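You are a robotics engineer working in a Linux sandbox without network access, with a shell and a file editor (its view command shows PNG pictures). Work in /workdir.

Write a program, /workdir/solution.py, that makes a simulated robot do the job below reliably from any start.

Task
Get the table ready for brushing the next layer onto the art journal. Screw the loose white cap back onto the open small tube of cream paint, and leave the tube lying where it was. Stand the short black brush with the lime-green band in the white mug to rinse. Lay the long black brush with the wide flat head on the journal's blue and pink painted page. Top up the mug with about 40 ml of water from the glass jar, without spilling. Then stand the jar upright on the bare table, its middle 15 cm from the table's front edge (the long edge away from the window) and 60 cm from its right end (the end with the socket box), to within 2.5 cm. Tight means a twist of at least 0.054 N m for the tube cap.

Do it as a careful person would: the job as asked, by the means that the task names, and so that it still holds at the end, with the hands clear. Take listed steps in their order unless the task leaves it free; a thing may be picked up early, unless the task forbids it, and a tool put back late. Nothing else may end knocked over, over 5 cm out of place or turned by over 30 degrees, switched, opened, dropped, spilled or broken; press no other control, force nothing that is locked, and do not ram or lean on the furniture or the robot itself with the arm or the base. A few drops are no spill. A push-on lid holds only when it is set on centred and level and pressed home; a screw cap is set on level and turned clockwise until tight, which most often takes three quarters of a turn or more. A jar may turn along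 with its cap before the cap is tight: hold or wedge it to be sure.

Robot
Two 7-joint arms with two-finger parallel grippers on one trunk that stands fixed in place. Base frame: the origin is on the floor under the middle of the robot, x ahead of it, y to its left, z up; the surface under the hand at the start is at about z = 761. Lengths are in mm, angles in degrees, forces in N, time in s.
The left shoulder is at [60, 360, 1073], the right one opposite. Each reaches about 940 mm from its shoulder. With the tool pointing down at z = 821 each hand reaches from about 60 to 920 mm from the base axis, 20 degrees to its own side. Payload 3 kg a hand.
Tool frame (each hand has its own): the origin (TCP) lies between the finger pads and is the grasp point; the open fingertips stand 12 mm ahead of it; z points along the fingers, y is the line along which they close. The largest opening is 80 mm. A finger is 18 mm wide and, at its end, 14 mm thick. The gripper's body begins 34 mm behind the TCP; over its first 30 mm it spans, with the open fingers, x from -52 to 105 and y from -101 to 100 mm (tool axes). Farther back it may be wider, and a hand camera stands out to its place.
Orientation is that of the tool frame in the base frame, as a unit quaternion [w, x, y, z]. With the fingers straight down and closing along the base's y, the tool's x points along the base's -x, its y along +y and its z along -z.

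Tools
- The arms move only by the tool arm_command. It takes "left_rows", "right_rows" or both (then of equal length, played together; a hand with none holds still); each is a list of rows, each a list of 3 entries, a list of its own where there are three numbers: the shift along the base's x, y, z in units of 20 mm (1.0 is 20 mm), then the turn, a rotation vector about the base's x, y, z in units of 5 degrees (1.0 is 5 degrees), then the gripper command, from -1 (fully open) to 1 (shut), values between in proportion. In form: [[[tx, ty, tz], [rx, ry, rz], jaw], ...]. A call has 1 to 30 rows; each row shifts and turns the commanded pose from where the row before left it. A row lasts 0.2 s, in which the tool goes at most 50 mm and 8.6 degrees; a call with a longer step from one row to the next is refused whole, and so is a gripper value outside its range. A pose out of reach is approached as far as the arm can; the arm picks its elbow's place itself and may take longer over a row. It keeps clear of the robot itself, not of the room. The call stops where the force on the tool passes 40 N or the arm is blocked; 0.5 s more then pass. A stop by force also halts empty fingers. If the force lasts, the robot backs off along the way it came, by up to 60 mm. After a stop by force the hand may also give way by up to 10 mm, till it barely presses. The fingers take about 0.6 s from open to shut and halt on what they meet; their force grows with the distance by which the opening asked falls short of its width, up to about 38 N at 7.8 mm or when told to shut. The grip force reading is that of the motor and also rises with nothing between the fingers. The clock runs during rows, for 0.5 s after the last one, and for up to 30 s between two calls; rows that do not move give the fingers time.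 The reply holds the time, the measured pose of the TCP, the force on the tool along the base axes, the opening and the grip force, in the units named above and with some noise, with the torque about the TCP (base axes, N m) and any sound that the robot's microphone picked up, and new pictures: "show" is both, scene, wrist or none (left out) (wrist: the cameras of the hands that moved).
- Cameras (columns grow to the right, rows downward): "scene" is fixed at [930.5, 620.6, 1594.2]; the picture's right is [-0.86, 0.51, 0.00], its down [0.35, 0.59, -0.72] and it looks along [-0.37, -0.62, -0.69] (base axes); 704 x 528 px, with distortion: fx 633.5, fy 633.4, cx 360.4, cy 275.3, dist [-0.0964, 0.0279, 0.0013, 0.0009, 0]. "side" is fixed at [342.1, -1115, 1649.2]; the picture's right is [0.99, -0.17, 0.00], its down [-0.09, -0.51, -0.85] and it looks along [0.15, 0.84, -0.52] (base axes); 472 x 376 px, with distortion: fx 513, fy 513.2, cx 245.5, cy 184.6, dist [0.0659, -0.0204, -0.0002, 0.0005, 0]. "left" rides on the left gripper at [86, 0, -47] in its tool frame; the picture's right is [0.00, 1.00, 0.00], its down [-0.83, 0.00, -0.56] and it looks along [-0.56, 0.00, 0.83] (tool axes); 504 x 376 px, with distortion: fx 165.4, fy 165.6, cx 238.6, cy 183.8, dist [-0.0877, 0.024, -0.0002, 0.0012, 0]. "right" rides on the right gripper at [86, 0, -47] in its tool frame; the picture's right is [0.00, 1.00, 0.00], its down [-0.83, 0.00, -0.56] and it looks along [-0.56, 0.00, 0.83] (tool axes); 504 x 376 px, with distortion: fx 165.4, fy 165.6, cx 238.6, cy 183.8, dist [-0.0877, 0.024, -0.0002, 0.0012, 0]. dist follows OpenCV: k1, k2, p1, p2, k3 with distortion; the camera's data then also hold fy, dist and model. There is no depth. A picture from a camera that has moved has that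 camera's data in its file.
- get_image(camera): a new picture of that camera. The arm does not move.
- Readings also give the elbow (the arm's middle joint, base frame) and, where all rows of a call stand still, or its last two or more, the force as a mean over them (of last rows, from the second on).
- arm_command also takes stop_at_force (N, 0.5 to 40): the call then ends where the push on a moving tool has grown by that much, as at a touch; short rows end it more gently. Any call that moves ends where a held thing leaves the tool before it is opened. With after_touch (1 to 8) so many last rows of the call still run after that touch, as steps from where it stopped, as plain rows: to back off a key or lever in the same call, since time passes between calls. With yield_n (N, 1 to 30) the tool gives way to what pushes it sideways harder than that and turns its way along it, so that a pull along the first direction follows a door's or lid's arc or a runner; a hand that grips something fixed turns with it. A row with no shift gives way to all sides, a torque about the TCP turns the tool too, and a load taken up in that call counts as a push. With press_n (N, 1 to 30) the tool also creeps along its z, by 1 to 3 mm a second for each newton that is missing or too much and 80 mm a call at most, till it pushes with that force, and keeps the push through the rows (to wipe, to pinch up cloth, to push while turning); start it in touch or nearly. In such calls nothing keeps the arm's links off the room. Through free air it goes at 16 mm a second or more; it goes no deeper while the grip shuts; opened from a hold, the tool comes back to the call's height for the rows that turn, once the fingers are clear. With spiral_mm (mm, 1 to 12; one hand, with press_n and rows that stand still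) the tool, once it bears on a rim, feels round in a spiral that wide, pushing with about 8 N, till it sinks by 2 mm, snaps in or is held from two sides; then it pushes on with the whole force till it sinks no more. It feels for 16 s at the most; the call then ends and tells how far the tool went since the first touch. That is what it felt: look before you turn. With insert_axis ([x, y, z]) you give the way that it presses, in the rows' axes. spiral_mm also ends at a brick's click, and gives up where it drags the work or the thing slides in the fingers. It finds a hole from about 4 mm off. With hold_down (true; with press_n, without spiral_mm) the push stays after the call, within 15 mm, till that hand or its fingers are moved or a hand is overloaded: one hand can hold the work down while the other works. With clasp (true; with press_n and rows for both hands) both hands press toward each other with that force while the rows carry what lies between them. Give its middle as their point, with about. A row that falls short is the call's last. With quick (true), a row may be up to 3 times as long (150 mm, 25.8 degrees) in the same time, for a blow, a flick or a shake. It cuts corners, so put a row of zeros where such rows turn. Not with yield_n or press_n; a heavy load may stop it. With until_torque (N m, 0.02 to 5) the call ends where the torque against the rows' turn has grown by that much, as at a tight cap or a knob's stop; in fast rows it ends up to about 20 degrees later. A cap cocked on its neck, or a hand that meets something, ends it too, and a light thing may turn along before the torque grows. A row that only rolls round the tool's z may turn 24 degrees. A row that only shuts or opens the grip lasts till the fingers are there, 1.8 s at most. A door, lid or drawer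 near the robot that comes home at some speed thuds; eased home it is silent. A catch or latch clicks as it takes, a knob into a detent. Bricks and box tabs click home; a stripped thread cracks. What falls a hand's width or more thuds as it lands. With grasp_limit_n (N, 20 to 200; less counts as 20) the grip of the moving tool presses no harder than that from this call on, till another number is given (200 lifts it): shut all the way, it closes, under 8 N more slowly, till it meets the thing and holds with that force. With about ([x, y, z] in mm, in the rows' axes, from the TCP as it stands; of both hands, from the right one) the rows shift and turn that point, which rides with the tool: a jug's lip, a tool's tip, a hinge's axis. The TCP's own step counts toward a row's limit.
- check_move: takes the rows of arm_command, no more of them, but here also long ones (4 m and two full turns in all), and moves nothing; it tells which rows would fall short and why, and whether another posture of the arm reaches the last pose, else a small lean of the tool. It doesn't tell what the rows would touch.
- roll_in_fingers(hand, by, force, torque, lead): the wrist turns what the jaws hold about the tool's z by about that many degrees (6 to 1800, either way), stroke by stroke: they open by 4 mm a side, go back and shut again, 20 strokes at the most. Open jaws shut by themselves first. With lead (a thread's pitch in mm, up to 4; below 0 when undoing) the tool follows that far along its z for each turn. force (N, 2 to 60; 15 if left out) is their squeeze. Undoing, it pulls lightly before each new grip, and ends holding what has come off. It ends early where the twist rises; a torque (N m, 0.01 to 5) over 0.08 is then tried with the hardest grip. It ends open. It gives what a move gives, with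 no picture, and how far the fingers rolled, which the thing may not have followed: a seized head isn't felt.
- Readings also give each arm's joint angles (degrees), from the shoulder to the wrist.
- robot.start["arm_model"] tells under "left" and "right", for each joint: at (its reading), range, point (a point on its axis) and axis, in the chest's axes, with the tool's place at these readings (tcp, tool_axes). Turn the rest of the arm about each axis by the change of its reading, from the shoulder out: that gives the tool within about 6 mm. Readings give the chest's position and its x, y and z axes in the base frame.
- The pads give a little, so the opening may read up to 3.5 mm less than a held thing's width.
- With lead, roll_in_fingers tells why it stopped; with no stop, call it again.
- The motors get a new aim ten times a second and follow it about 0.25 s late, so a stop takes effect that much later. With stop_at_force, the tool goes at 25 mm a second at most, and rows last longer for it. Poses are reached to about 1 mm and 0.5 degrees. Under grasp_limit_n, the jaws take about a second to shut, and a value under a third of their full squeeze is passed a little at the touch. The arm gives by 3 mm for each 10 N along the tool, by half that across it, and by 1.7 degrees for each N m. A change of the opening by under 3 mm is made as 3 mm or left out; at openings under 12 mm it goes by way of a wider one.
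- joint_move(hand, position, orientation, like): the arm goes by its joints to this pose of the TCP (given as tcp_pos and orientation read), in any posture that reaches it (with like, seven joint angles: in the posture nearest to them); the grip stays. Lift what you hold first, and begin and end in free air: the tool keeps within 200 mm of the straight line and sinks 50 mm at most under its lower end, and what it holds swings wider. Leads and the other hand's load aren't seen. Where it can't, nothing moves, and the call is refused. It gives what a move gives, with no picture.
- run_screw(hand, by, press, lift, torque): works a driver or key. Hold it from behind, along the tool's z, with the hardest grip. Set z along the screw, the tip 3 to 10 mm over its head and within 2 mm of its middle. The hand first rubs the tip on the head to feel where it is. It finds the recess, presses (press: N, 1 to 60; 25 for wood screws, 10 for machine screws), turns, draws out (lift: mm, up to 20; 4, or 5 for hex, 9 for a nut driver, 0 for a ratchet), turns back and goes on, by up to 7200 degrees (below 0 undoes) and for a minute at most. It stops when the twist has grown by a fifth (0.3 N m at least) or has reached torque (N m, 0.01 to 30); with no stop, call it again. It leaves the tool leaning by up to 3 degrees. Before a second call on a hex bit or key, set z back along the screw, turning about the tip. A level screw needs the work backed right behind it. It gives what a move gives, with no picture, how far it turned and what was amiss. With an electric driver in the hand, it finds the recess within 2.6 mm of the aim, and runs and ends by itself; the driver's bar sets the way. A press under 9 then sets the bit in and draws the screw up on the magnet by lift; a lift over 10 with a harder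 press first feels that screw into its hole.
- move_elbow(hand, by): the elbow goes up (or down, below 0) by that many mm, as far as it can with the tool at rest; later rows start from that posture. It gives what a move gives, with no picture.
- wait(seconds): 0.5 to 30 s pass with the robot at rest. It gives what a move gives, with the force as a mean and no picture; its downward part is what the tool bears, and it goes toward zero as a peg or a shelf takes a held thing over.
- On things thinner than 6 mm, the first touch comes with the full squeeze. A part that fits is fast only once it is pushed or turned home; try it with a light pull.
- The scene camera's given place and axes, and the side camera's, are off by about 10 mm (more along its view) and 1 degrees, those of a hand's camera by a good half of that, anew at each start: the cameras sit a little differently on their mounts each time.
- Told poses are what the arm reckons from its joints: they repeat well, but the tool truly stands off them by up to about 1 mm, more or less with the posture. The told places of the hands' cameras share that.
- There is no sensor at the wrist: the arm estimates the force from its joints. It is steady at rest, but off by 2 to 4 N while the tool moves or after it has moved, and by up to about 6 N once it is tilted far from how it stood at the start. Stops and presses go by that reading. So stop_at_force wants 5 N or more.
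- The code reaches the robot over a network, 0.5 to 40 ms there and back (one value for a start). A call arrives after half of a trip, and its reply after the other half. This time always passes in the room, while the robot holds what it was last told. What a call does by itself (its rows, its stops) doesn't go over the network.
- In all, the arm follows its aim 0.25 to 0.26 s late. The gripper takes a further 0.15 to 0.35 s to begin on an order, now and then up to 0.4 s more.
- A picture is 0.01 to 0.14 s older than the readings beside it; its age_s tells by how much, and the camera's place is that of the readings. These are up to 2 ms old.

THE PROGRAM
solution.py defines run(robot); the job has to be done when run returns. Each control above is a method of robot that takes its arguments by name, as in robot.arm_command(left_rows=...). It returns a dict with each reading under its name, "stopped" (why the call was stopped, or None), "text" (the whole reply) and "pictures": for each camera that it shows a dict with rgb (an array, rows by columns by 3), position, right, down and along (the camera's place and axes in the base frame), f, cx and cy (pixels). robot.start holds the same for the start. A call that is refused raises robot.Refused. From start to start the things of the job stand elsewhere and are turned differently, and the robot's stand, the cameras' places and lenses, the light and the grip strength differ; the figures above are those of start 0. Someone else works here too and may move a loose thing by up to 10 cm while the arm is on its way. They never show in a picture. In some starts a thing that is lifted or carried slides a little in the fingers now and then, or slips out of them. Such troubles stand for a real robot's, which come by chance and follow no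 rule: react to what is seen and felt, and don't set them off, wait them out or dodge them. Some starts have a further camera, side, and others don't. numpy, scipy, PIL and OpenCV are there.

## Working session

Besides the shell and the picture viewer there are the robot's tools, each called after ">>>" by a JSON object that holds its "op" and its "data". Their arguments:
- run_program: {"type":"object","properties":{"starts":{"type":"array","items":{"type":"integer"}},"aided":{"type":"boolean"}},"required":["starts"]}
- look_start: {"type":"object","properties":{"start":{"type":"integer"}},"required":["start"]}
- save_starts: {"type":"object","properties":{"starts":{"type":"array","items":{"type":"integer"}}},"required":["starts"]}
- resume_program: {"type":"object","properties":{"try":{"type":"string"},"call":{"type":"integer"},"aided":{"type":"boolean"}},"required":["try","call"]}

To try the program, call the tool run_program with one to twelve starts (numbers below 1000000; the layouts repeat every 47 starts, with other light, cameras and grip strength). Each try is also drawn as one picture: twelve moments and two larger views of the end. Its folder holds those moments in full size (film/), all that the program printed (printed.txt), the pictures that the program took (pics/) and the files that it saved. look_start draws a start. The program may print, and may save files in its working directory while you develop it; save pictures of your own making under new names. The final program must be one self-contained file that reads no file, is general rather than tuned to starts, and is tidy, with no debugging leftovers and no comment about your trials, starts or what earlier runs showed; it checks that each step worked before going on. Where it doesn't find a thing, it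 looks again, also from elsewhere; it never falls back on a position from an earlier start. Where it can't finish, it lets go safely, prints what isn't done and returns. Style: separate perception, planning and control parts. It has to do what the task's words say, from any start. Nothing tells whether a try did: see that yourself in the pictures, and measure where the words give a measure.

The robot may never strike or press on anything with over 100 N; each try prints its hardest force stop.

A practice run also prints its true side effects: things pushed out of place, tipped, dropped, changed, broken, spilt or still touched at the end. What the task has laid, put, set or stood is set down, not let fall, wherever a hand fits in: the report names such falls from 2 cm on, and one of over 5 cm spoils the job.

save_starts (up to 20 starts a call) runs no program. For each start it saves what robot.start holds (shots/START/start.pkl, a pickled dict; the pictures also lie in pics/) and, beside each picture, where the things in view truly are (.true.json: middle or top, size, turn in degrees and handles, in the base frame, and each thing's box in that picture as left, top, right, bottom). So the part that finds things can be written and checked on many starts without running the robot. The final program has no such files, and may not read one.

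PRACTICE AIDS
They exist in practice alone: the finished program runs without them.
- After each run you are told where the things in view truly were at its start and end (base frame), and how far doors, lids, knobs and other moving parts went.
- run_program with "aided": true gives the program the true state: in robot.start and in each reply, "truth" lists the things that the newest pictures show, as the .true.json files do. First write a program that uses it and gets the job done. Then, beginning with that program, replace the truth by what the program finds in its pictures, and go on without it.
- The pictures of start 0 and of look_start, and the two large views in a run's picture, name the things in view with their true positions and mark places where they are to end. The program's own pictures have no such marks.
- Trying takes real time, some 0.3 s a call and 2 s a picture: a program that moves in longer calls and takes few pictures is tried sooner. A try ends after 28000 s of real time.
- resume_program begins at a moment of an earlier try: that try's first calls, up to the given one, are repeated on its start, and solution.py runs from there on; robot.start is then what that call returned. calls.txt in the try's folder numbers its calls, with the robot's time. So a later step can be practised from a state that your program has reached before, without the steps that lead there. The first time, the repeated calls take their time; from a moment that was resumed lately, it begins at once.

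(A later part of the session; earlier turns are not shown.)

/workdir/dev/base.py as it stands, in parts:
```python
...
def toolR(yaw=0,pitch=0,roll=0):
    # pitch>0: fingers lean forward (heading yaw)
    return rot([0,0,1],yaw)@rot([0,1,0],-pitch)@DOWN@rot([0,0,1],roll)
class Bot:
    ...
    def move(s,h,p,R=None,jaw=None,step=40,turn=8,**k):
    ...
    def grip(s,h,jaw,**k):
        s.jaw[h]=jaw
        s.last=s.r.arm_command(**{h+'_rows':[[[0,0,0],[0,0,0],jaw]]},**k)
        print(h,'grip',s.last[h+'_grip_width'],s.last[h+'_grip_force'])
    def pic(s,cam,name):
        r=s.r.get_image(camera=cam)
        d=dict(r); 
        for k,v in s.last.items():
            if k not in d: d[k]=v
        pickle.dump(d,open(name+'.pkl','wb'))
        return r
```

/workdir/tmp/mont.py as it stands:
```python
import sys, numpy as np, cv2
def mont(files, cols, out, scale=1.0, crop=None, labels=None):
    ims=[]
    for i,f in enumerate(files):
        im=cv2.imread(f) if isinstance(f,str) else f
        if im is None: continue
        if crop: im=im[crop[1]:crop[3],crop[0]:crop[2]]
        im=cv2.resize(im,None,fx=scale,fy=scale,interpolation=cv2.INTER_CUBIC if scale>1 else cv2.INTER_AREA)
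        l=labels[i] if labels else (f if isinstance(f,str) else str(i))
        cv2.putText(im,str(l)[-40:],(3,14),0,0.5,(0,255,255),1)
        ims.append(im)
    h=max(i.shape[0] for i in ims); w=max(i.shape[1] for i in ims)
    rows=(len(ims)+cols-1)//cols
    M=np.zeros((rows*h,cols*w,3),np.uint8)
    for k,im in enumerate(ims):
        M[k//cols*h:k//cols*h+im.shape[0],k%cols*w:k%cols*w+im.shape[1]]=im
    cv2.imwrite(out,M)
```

View /workdir/tmp/m1.png

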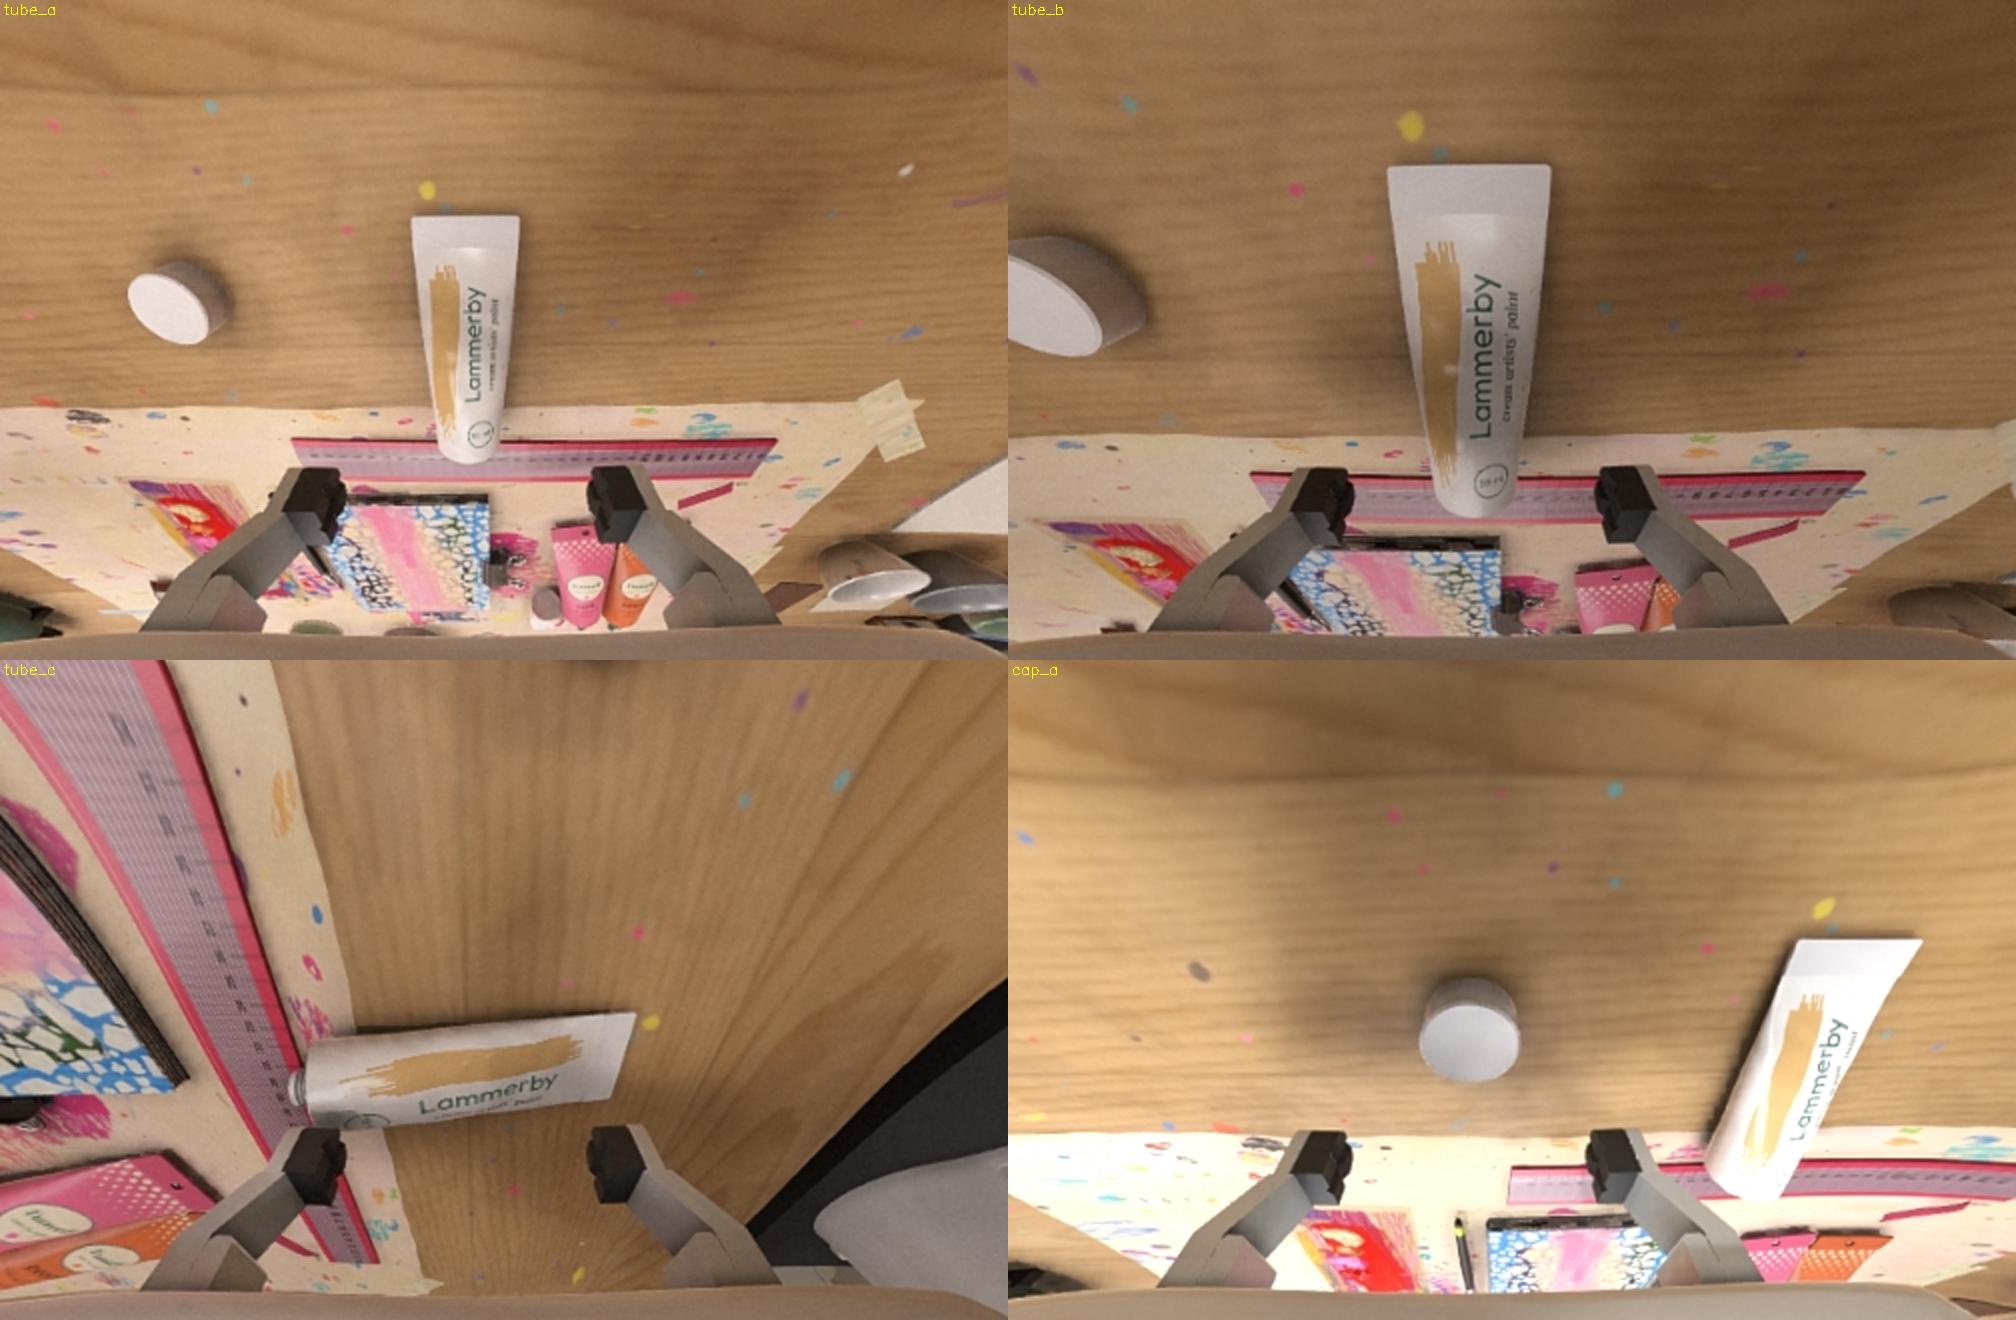

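View /workdir/tmp/m2.png

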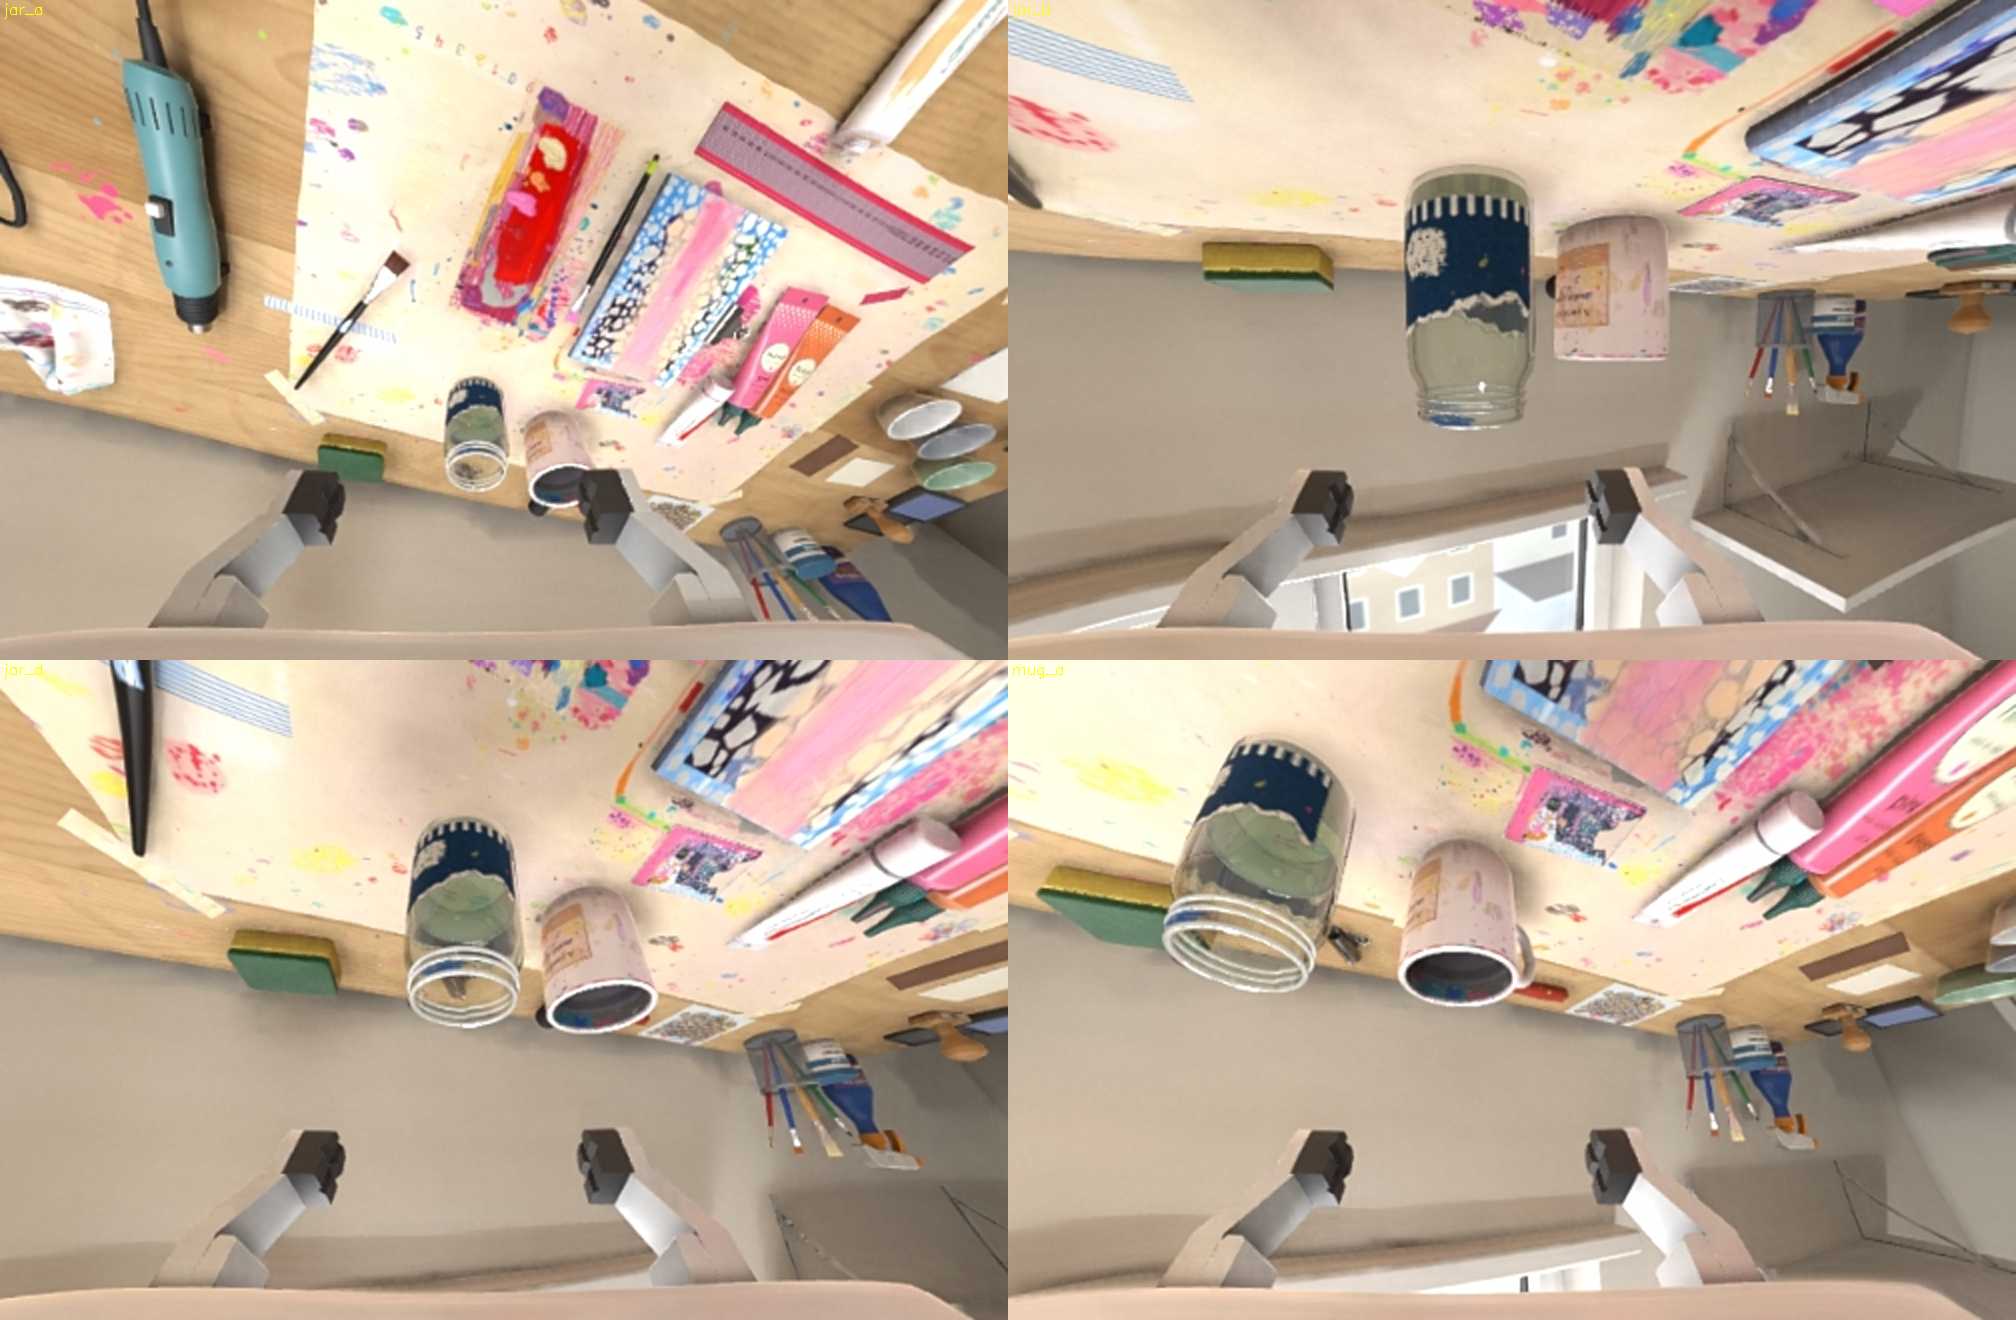

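View /workdir/tmp/m3.png

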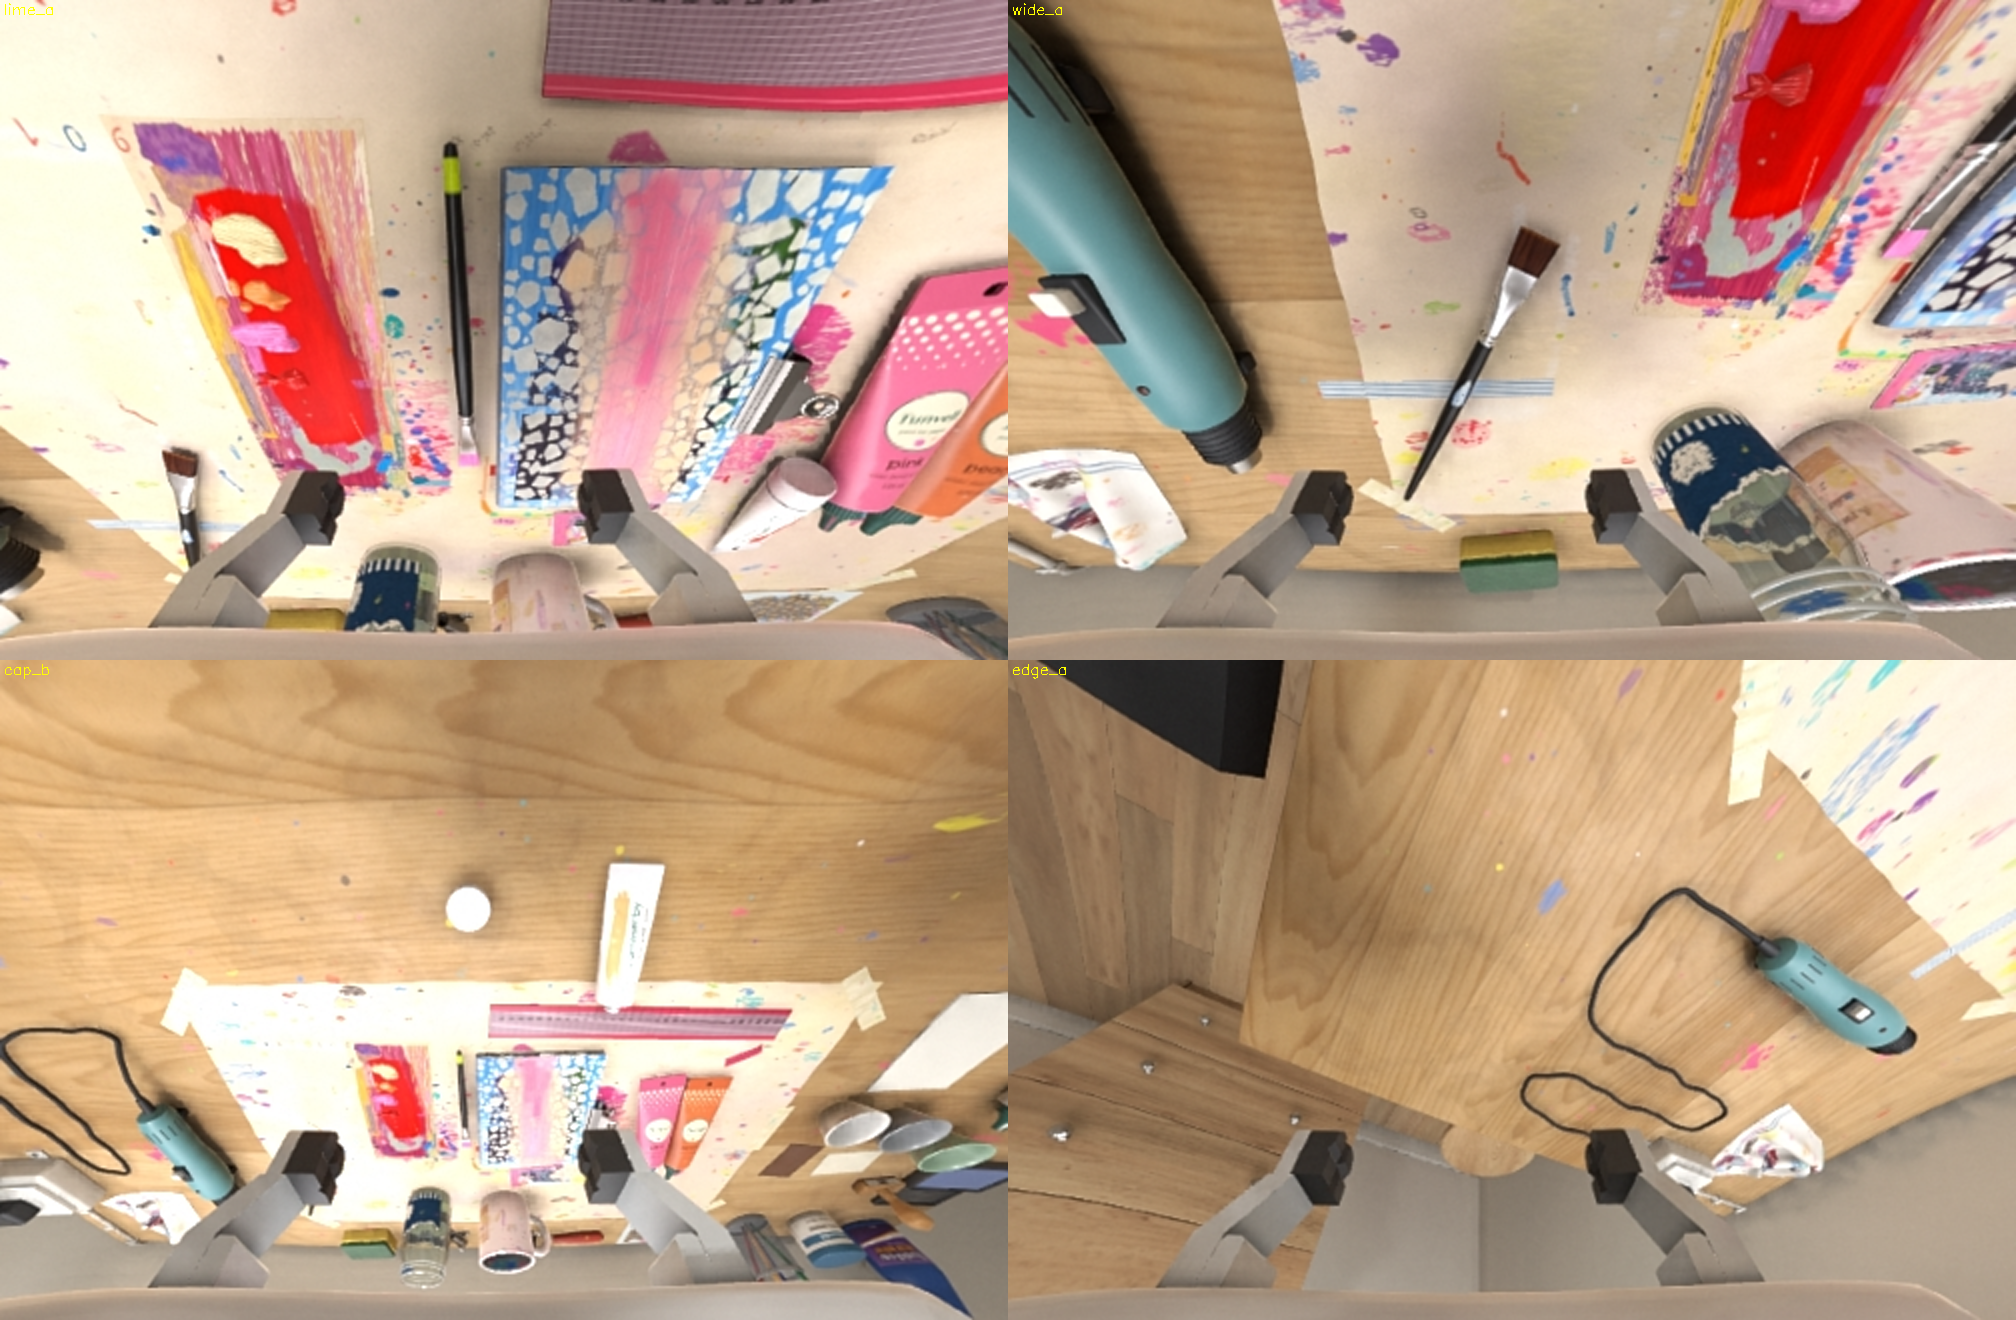

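```bash
cd /workdir; cat > dev/kin.py <<'E'
import numpy as np
from scipy.spatial.transform import Rotation as Rot
class Arm:
    def __init__(s,model,chest=(0,0,1073.)):
        s.q0=np.radians(model['at']); s.lo,s.hi=np.radians(np.array(model['range'])).T
        s.pt=np.array(model['point'])+chest; s.ax=np.array(model['axis'],float); s.ax/=np.linalg.norm(s.ax,axis=1)[:,None]
        s.tcp=np.array(model['tcp'])+chest
        s.R0=Rot.from_matrix(np.array(model['tool_axes']).T).as_matrix()
        s.K=np.array([np.cross(np.eye(3),a) for a in s.ax]); s.K2=s.K@s.K
    def frames(s,q):
        n=len(q); R=np.tile(np.eye(3),(n,1,1)); t=np.zeros((n,3)); out=[]
        for i in range(7):
            a=(q[:,i]-s.q0[i])[:,None,None]
            Ri=np.eye(3)+np.sin(a)*s.K[i]+(1-np.cos(a))*s.K2[i]
            p=R@s.pt[i]+t
            R=R@Ri; t=p-R@s.pt[i]; out.append((R,t,p))
        return out
    def fk(s,q):
        F=s.frames(q); R,t,_=F[-1]; return R@s.tcp+t,R@s.R0,F
    def ik(s,p,R,q,it=40,W=200.):
        q=q.copy()
        for k in range(it+1):
            P,Q,F=s.fk(q)
            e=np.hstack([p-P,W*Rot.from_matrix(R@Q.transpose(0,2,1)).as_rotvec()])
            if k==it: break
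            J=np.empty((len(q),6,7))
            for i,(Ri,ti,pi) in enumerate(F):
                a=Ri@s.ax[i]; J[:,:3,i]=np.cross(a,P-pi); J[:,3:,i]=W*a
            for _ in range(2):
                dq=(J.transpose(0,2,1)@np.linalg.solve(J@J.transpose(0,2,1)+np.eye(6)*(25+.02*(e*e).sum(1))[:,None,None],e[:,:,None]))[:,:,0]
                blocked=((q<=s.lo+1e-6)&(dq<0))|((q>=s.hi-1e-6)&(dq>0))
                if not blocked.any(): break
                J=J*(~blocked)[:,None,:]
            dq*=np.minimum(1,.4/np.abs(dq).max(1).clip(1e-9))[:,None]
            q=np.clip(q+dq,s.lo,s.hi)
        return q,np.linalg.norm(e,axis=1)
E
cat > tmp/reach.py <<'E'
import sys; sys.path.insert(0,'/workdir/dev')
from kin import *; from base import *
d=pickle.load(open('/workdir/shots/0/start.pkl','rb'))
A=Arm(d['arm_model']['right']); 
for q in [[12.7, 46.2, -0.3, 77.5, 0.2, 56.4, 12.4],[34.0, 50.1, -16.3, 101.1, -7.2, -30.4, 18.7],[-11.4, -26.7, -11.5, 156.6, -6.3, 50.0, 42.4]]:
    print(A.fk(np.radians([q]))[0].round(1))
# max radial reach by pitch at TCP height
for z in [773,876,900,930]:
  s=''
  for pitch in [0,10,20,30,40,50,60,70,80,90]:
    r=np.arange(500,960,2.); p=np.stack([60+r,-360+0*r,z+0*r],1); R=np.tile(toolR(0,pitch),(len(r),1,1))
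    q,e=A.ik(p,R,np.tile(np.radians([0,40,0,80,0,30,0]),(len(r),1)),80)
    ok=r[e<1]; s+=f' {pitch}:{ok.min():.0f}-{ok.max():.0f}' if len(ok) else f' {pitch}:none'
  print(z,s)
E
python3 tmp/reach.py; cd tmp;  python3 -c "
from mont import *
mont([f'../shots/{i}/pics/000_scene.png' for i in (16,30,31,26)],2,'m1.png',1.2)"
```

```text
[[ 780.6 -200.7  880.6]]
[[780.  -65.3 899.4]]
[[ 399.6 -500.2  999.3]]
773  0:500-802 10:500-834 20:500-860 30:500-880 40:604-892 50:712-896 60:794-888 70:844-872 80:none 90:none
876  0:500-808 10:500-842 20:500-872 30:500-896 40:500-914 50:652-922 60:766-922 70:844-912 80:876-894 90:none
900  0:500-806 10:500-842 20:500-872 30:500-898 40:500-916 50:628-926 60:754-928 70:838-920 80:880-902 90:876-878
930  0:500-804 10:500-840 20:500-872 30:500-898 40:500-918 50:592-930 60:734-934 70:830-926 80:882-912 90:888-888
```

View /workdir/tmp/m1.png

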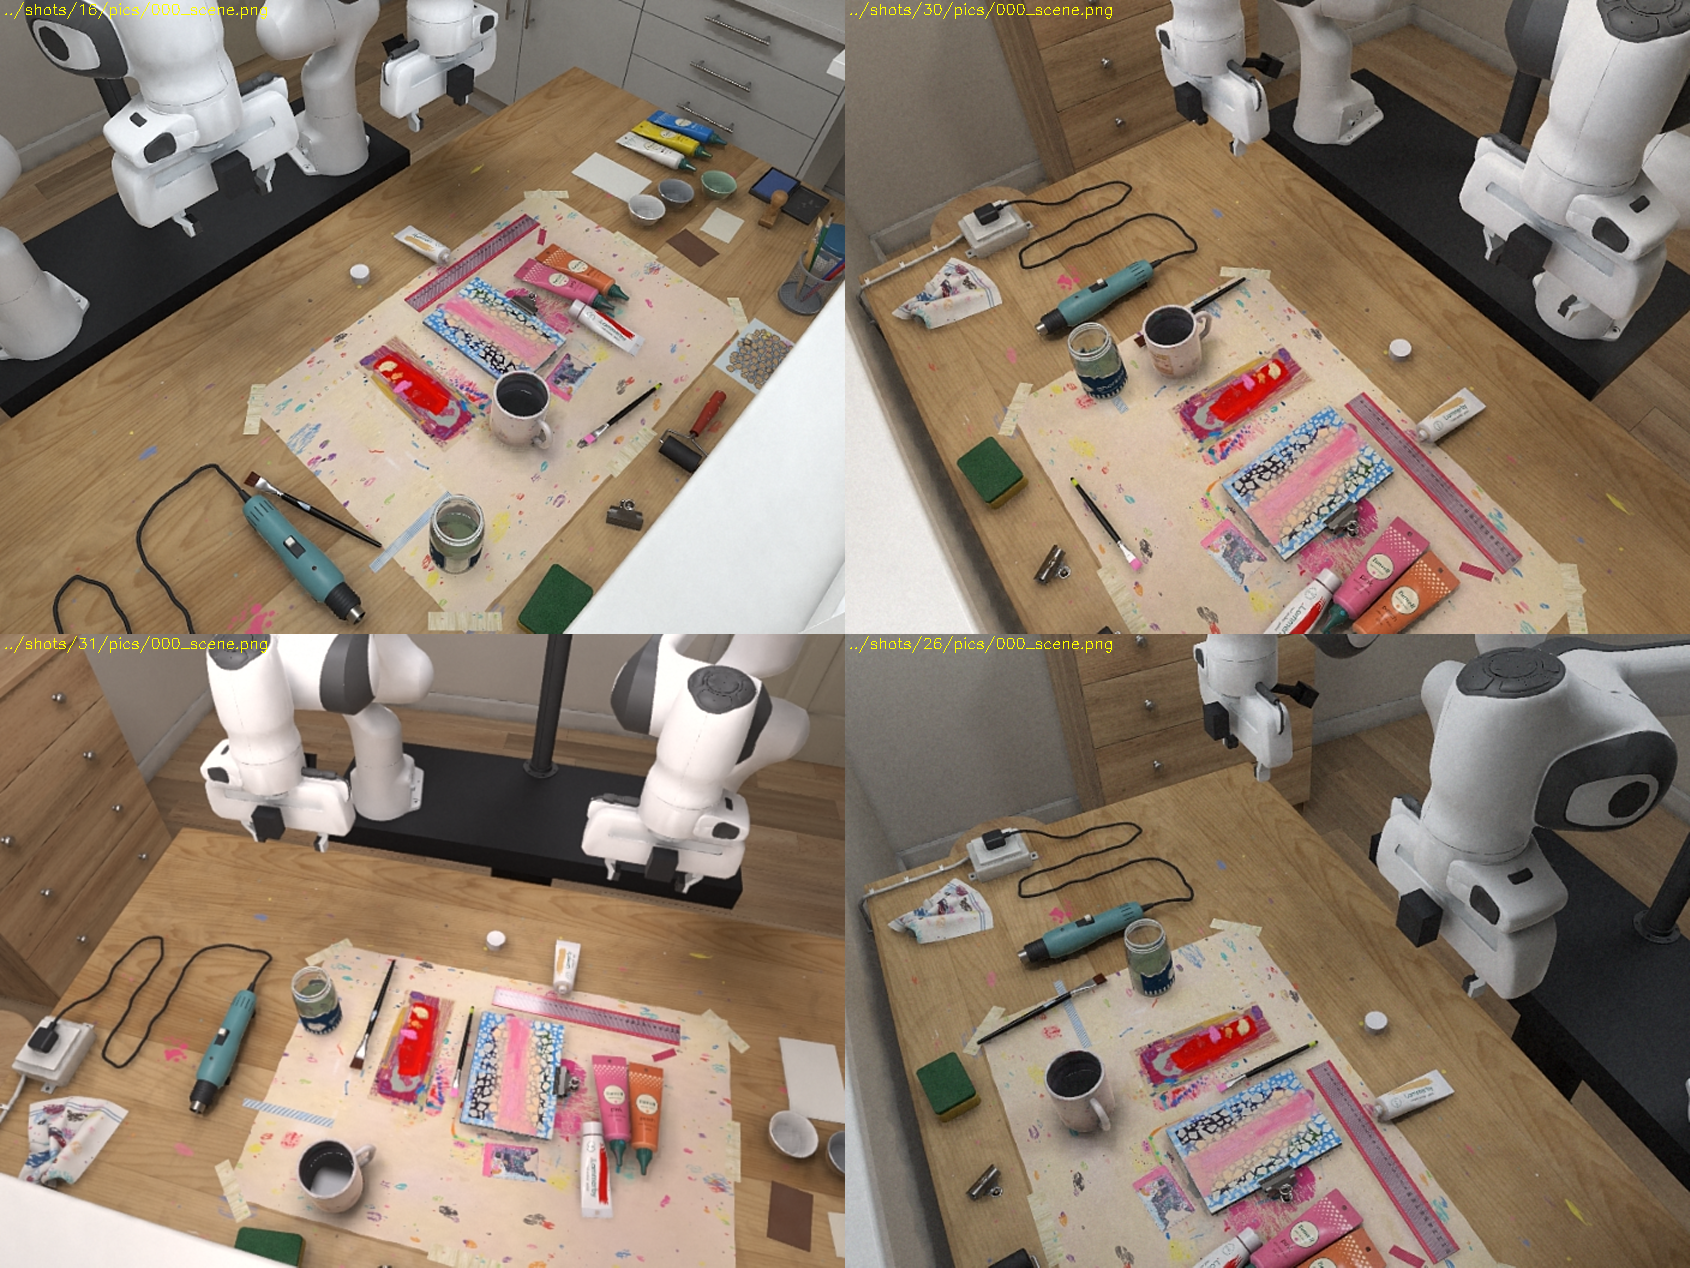

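```bash
cd /workdir; cat > tmp/e1.py <<'E'
import sys; sys.path.insert(0,'/workdir/dev')
from kin import *; from base import *
d=pickle.load(open('/workdir/shots/0/start.pkl','rb'))
A=Arm(d['arm_model']['left'])
q=np.radians([[11.4, 12.7, 11.7, 150.1, -8.4, 17.8, 30.8]])
p0=np.array([450,180,900.]);R0=toolR(0,8)
q,e=A.ik(p0[None],R0[None],q)
for pos in [(450,0,950),(500,0,950),(450,0,1000)]:
  for head in (-50,-70,-90,-110):
    R1=toolR(head,90); qq=q
    w=Rot.from_matrix(R1@R0.T).as_rotvec(); m=0
    for t in np.linspace(0,1,30):
        qq,e=A.ik((p0+(np.array(pos)-p0)*t)[None],(Rot.from_rotvec(w*t).as_matrix()@R0)[None],qq,8); m=max(m,e[0])
    F=A.fk(qq)[2]
    print(pos,head,np.degrees(qq[0]).round(),round(m,1),F[3][2].round(),F[5][2].round())
E
python3 tmp/e1.py
cat dev/base.py > solution.py; cat >> solution.py <<'E'
def show(r,names=('tube','cap')):
    for t in r['truth']:
        if any(n in t['name'] for n in names): print('   ',{k:v for k,v in t.items() if k!='box'})
def short(r):
    print('  >>',r['stopped'],[l for l in r['text'].split('\n') if not any(k in l for k in('chest','elbow','joint'))])
def run(robot):
    b=Bot(robot)
    T={t['name']:t for t in robot.start['truth']}
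    c=np.array(T['small cream paint tube']['centre']); ax=np.array([np.cos(np.radians(8)),0,np.sin(np.radians(8))])
    g=c+ax*21
    R=toolR(0,8)
    b.move('left',g+[0,0,80],R); b.move('left',g,R,step=15)
    b.grip('left',1,grasp_limit_n=20); show(b.last)
    b.move('left',g+[0,0,130],R,step=15); show(b.pic('left','held'))
    P=np.array([470,0,950.])
    cap=c+[-30,-140,0]; cap[2]=774
    b.move('right',cap+[0,0,80],toolR()); b.move('right',cap,toolR(),step=15)
    b.grip('right',1,grasp_limit_n=20)
    b.move('right',cap+[0,0,100],toolR(),step=15); show(b.pic('right','capheld'))
    b.move('right',[470,-200,1050],toolR())
    b.move('left',P,toolR(-90,90)); show(b.pic('left','up_l'));
    b.move('right',[470,-130,1000],toolR(90)); show(b.pic('right','up_r1'))
    b.move('right',P+[0,0,45+14+25],toolR(90)); show(b.pic('right','up_r2')); show(b.pic('left','up_l2'))
    b.move('right',P+[0,0,45+14+25],toolR(0)); show(b.pic('right','up_r3'))
    b.move('right',P+[0,0,45+14+5],toolR(0)); show(b.pic('right','up_r4')); show(b.pic('left','up_l4'))
    b.move('right',P+[0,0,45-5],toolR(0),step=2,stop_at_force=6); short(b.last); show(b.pic('right','up_r5')); show(b.pic('left','up_l5'))
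    b.last=robot.arm_command(right_rows=[[[0,0,0],[0,0,0],1]]*5,press_n=8,spiral_mm=4); short(b.last); show(b.pic('right','up_r6'))
    b.last=robot.roll_in_fingers(hand='right',by=720,force=20,torque=0.1,lead=3); short(b.last); show(b.pic('right','up_r7')); show(b.pic('left','up_l7'))
    b.jaw['right']=-1
    b.move('right',P+[0,0,120],toolR(0)); show(b.pic('right','up_r8')); show(b.pic('left','up_l8'));b.pic('scene','sc')
E
```

```text
(450, 0, 950) -50 [ -50.   50.   88.  150. -164.   50.  119.] 78.9 [[ 279.  494. 1276.]] [[ 345.  160. 1080.]]
(450, 0, 950) -70 [  58.   12.  -27.  150.  140.   78. -164.] 0.0 [[ 164.  265. 1368.]] [[ 356.  186. 1034.]]
(450, 0, 950) -90 [  30.   16.   -7.  142.  112.   83. -158.] 0.0 [[ 208.  286. 1355.]] [[ 418.  207. 1032.]]
(450, 0, 950) -110 [  24.   23.   -4.  130.   91.   92. -153.] 0.0 [[ 245.  285. 1331.]] [[ 483.  208. 1028.]]
(500, 0, 950) -50 [ -47.   49.   83.  141. -164.   43.  119.] 83.5 [[ 288.  485. 1271.]] [[ 397.  158. 1082.]]
(500, 0, 950) -70 [  34.   15.   -7.  142.  135.   75. -163.] 0.0 [[ 200.  278. 1356.]] [[ 405.  186. 1034.]]
(500, 0, 950) -90 [  22.   21.   -2.  133.  109.   82. -155.] 0.0 [[ 236.  290. 1339.]] [[ 463.  207. 1030.]]
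(500, 0, 950) -110 [  18.   28.   -0.  121.   88.   91. -149.] 0.0 [[ 272.  292. 1312.]] [[ 528.  210. 1025.]]
(450, 0, 1000) -50 [-56.  99.  72. 157. -22. -33. -92.] 90.4 [[297. 572. 999.]] [[296. 179. 981.]]
(450, 0, 1000) -70 [ 127.  -99. -102.  156.   -9.  -33.  -96.] 43.9 [[ 310.  559. 1007.]] [[ 299.  166. 1009.]]
(450, 0, 1000) -90 [  38.    8.  -14.  143.  112.   80. -153.] 0.0 [[ 170.  301. 1375.]] [[ 410.  207. 1078.]]
(450, 0, 1000) -110 [  30.   16.  -11.  132.   91.   93. -148.] 0.0 [[ 212.  290. 1354.]] [[ 476.  211. 1074.]]
```

>>> {"op": "run_program", "data": {"starts": [7], "aided": true}}

```text
start 7: the program ran to its end; ended at 53 s after 35 calls; force stops 3, the hardest at 45 N; side effects: cream tube was pushed out of place; cream tube is still touched; picture: runs/004_start7/film.png
truly, at the start (base frame, mm): small cream paint tube middle [480.0, 180.0, 772.0], turned -90.0 degrees; lime-banded brush middle [688.0, 29.0, 766.0], turned 1.0 degrees; rinsing mug middle [893.0, -15.0, 810.0], turned 92.0 degrees; wide flat brush middle [899.0, -199.0, 767.0], turned 180.0 degrees; art journal middle [717.0, 122.0, 766.0], turned -89.0 degrees; water jar middle [943.0, -128.0, 825.0], turned -158.0 degrees; table front top [395.0, 100.0, 760.0], turned -90.0 degrees; pink grid ruler middle [574.0, 229.0, 762.0], turned -91.0 degrees; tube cap middle [450.0, 40.0, 769.0], turned -90.0 degrees; cream paint dab middle [639.0, -62.0, 765.0], slid to -0.0 (shut 0.0, open 1.0); peach paint dab middle [665.0, -68.0, 765.0], slid to -0.0 (shut 0.0, open 1.0); clip lever middle [720.0, 201.0, 777.0], turned to -1.5 degrees (shut -31.0, open 30.0); pink paint dab middle [686.0, -71.0, 765.0], slid to -0.0 (shut 0.0, open 1.0);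 bulldog clip middle [719.0, 210.0, 769.0], turned -89.0 degrees; painted page middle [717.0, 122.0, 771.0], turned to -0.0 degrees (shut 0.0, open 180.0); ribbon offcut middle [623.0, 371.0, 762.0], its own corners [[605.0, 388.0, 762.0], [629.0, 349.0, 762.0], [641.0, 354.0, 762.0], [618.0, 393.0, 762.0]], 100% lying open
truly, at the end (base frame, mm): small cream paint tube middle [470.0, -1.0, 922.0], turned -180.0 degrees; lime-banded brush middle [688.0, 29.0, 766.0], turned 1.0 degrees; rinsing mug middle [893.0, -15.0, 810.0], turned 92.0 degrees; wide flat brush middle [899.0, -199.0, 767.0], turned 180.0 degrees; art journal middle [717.0, 122.0, 766.0], turned -89.0 degrees; water jar middle [943.0, -128.0, 825.0], turned -158.0 degrees; table front top [395.0, 100.0, 760.0], turned -90.0 degrees; tube cap middle [450.0, 40.0, 769.0], turned -90.0 degrees; cream paint dab middle [639.0, -62.0, 765.0], slid to -0.0 (shut 0.0, open 1.0); peach paint dab middle [665.0, -68.0, 765.0], slid to -0.0 (shut 0.0, open 1.0); pink paint dab middle [686.0, -71.0, 765.0], slid to -0.0 (shut 0.0, open 1.0); paint palette middle [709.0, -56.0, 762.0], turned -92.0 degrees; pink grid ruler middle [574.0, 229.0, 762.0], turned -91.0 degrees; red paint dab middle [713.0, -71.0, 765.0], slid to -0.0 (shut 0.0, open 1.0); painted page middle [717.0, 122.0, 771.0], turned to -0.0 degrees (shut 0.0, open 180.0); lime-banded brush bristles middle [775.0, 31.0, 765.0], turned to 0.1 degrees (shut -45.0, open 45.0)
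truly, parts that move: cream paint dab slides from 0 (shut) to 1 (open) mm: -0 at the start, -0 to -0 on the way, -0 at the end; peach paint dab slides from 0 (shut) to 1 (open) mm: -0 at the start, -0 to -0 on the way, -0 at the end; clip lever turns from -31 (shut) to 30 (open) degrees: -1.5 at the start, -1.5 to -1.5 on the way, -1.5 at the end; pink paint dab slides from 0 (shut) to 1 (open) mm: -0 at the start, -0 to -0 on the way, -0 at the end; painted page turns from 0 (shut) to 180 (open) degrees: -0 at the start, -0 to -0 on the way, -0 at the end; red paint dab slides from 0 (shut) to 1 (open) mm: -0 at the start, -0 to -0 on the way, -0 at the end; lime-banded brush bristles turns from -45 (shut) to 45 (open) degrees: 0.1 at the start, 0.1 to 0.1 on the way, 0.1 at the end
n force: [-0.74, 0.24, 7.87]', 'right_wrist_torque: [0.13, -0.1, 0.08]', 'right_grip_width: 0.0', 'right_grip_force: 21.0', 'the right tool went since the first touch: [0.0, 4.1, -5.0]', 'stops so far: 3, the hardest at 45 N']
    {'name': 'small cream paint tube', 'centre': [470.0, -1.0, 921.0], 'size': [46.0, 35.0, 132.0], 'yaw': -180.0, 'tilt': 4, 'foot_top_z': [854.0, 988.0]}
    {'name': 'tube cap', 'centre': [450.0, 40.0, 769.0], 'size': [36.0, 36.0, 19.0], 'yaw': -90.0, 'tilt': 0, 'foot_top_z': [760.0, 779.0]}
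  >> the jaws are shut, and hold nothing ['t: 51.6', 'left_tcp_pos: [469.8, 0.1, 948.4]', 'left_orientation: [0.5, 0.5, 0.5, -0.5]', 'left_ft_force: [2.0, 1.0, -1.5]', 'left_mean force: [2.15, 1.09, -3.18]', 'left_wrist_torque: [-0.08, 0.03, -0.26]', 'left_grip_width: 38.9', 'left_grip_force: 15.8', 'right_tcp_pos: [469.9, 4.8, 1000.6]', 'right_orientation: [0.001, -0.005, 1.0, 0.001]', 'right_ft_force: [-1.4, 0.6, 0.8]', 'right_mean force: [-1.48, 0.63, 2.54]', 'right_wrist_torque: [0.21, -0.13, 0.04]', 'right_grip_width: 0.0', 'right_grip_force: 20.8', 'stops so far: 3, the hardest at 45 N', 'fingers rolled: 0.0', 'strokes: 0', 'stopped: the jaws are shut, and hold nothing']
    {'name': 'small cream paint tube', 'centre': [470.0, -1.0, 922.0], 'size': [46.0, 35.0, 132.0], 'yaw': -180.0, 'tilt': 4, 'foot_top_z': [855.0, 989.0]}
    {'name': 'tube cap', 'centre': [450.0, 40.0, 769.0], 'size': [36.0, 36.0, 19.0], 'yaw': -90.0, 'tilt': 0, 'foot_top_z': [760.0, 779.0]}
    {'name': 'small cream paint tube', 'centre': [470.0, -1.0, 922.0], 'size': [46.0, 35.0, 132.0], 'yaw': -180.0, 'tilt': 4, 'foot_top_z': [855.0, 989.0]}
    {'name': 'tube cap', 'centre': [450.0, 40.0, 769.0], 'size': [36.0, 36.0, 19.0], 'yaw': -90.0, 'tilt': 0, 'foot_top_z': [760.0, 779.0]}
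right move [ 470.    0. 1070.] err [-0.6 -0.   0.1] 0.16 [28.4, -0.4, 12.9, 119.1, 0.2, 61.1, 41.1] t 53.0
    {'name': 'small cream paint tube', 'centre': [470.0, -1.0, 922.0], 'size': [46.0, 35.0, 132.0], 'yaw': -180.0, 'tilt': 4, 'foot_top_z': [855.0, 989.0]}
    {'name': 'tube cap', 'centre': [450.0, 40.0, 769.0], 'size': [36.0, 36.0, 19.0], 'yaw': -90.0, 'tilt': 0, 'foot_top_z': [760.0, 779.0]}
    {'name': 'small cream paint tube', 'centre': [470.0, -1.0, 922.0], 'size': [46.0, 35.0, 132.0], 'yaw': -180.0, 'tilt': 4, 'foot_top_z': [855.0, 989.0]}
    {'name': 'tube cap', 'centre': [450.0, 40.0, 769.0], 'size': [36.0, 36.0, 19.0], 'yaw': -90.0, 'tilt': 0, 'foot_top_z': [760.0, 779.0]}
```

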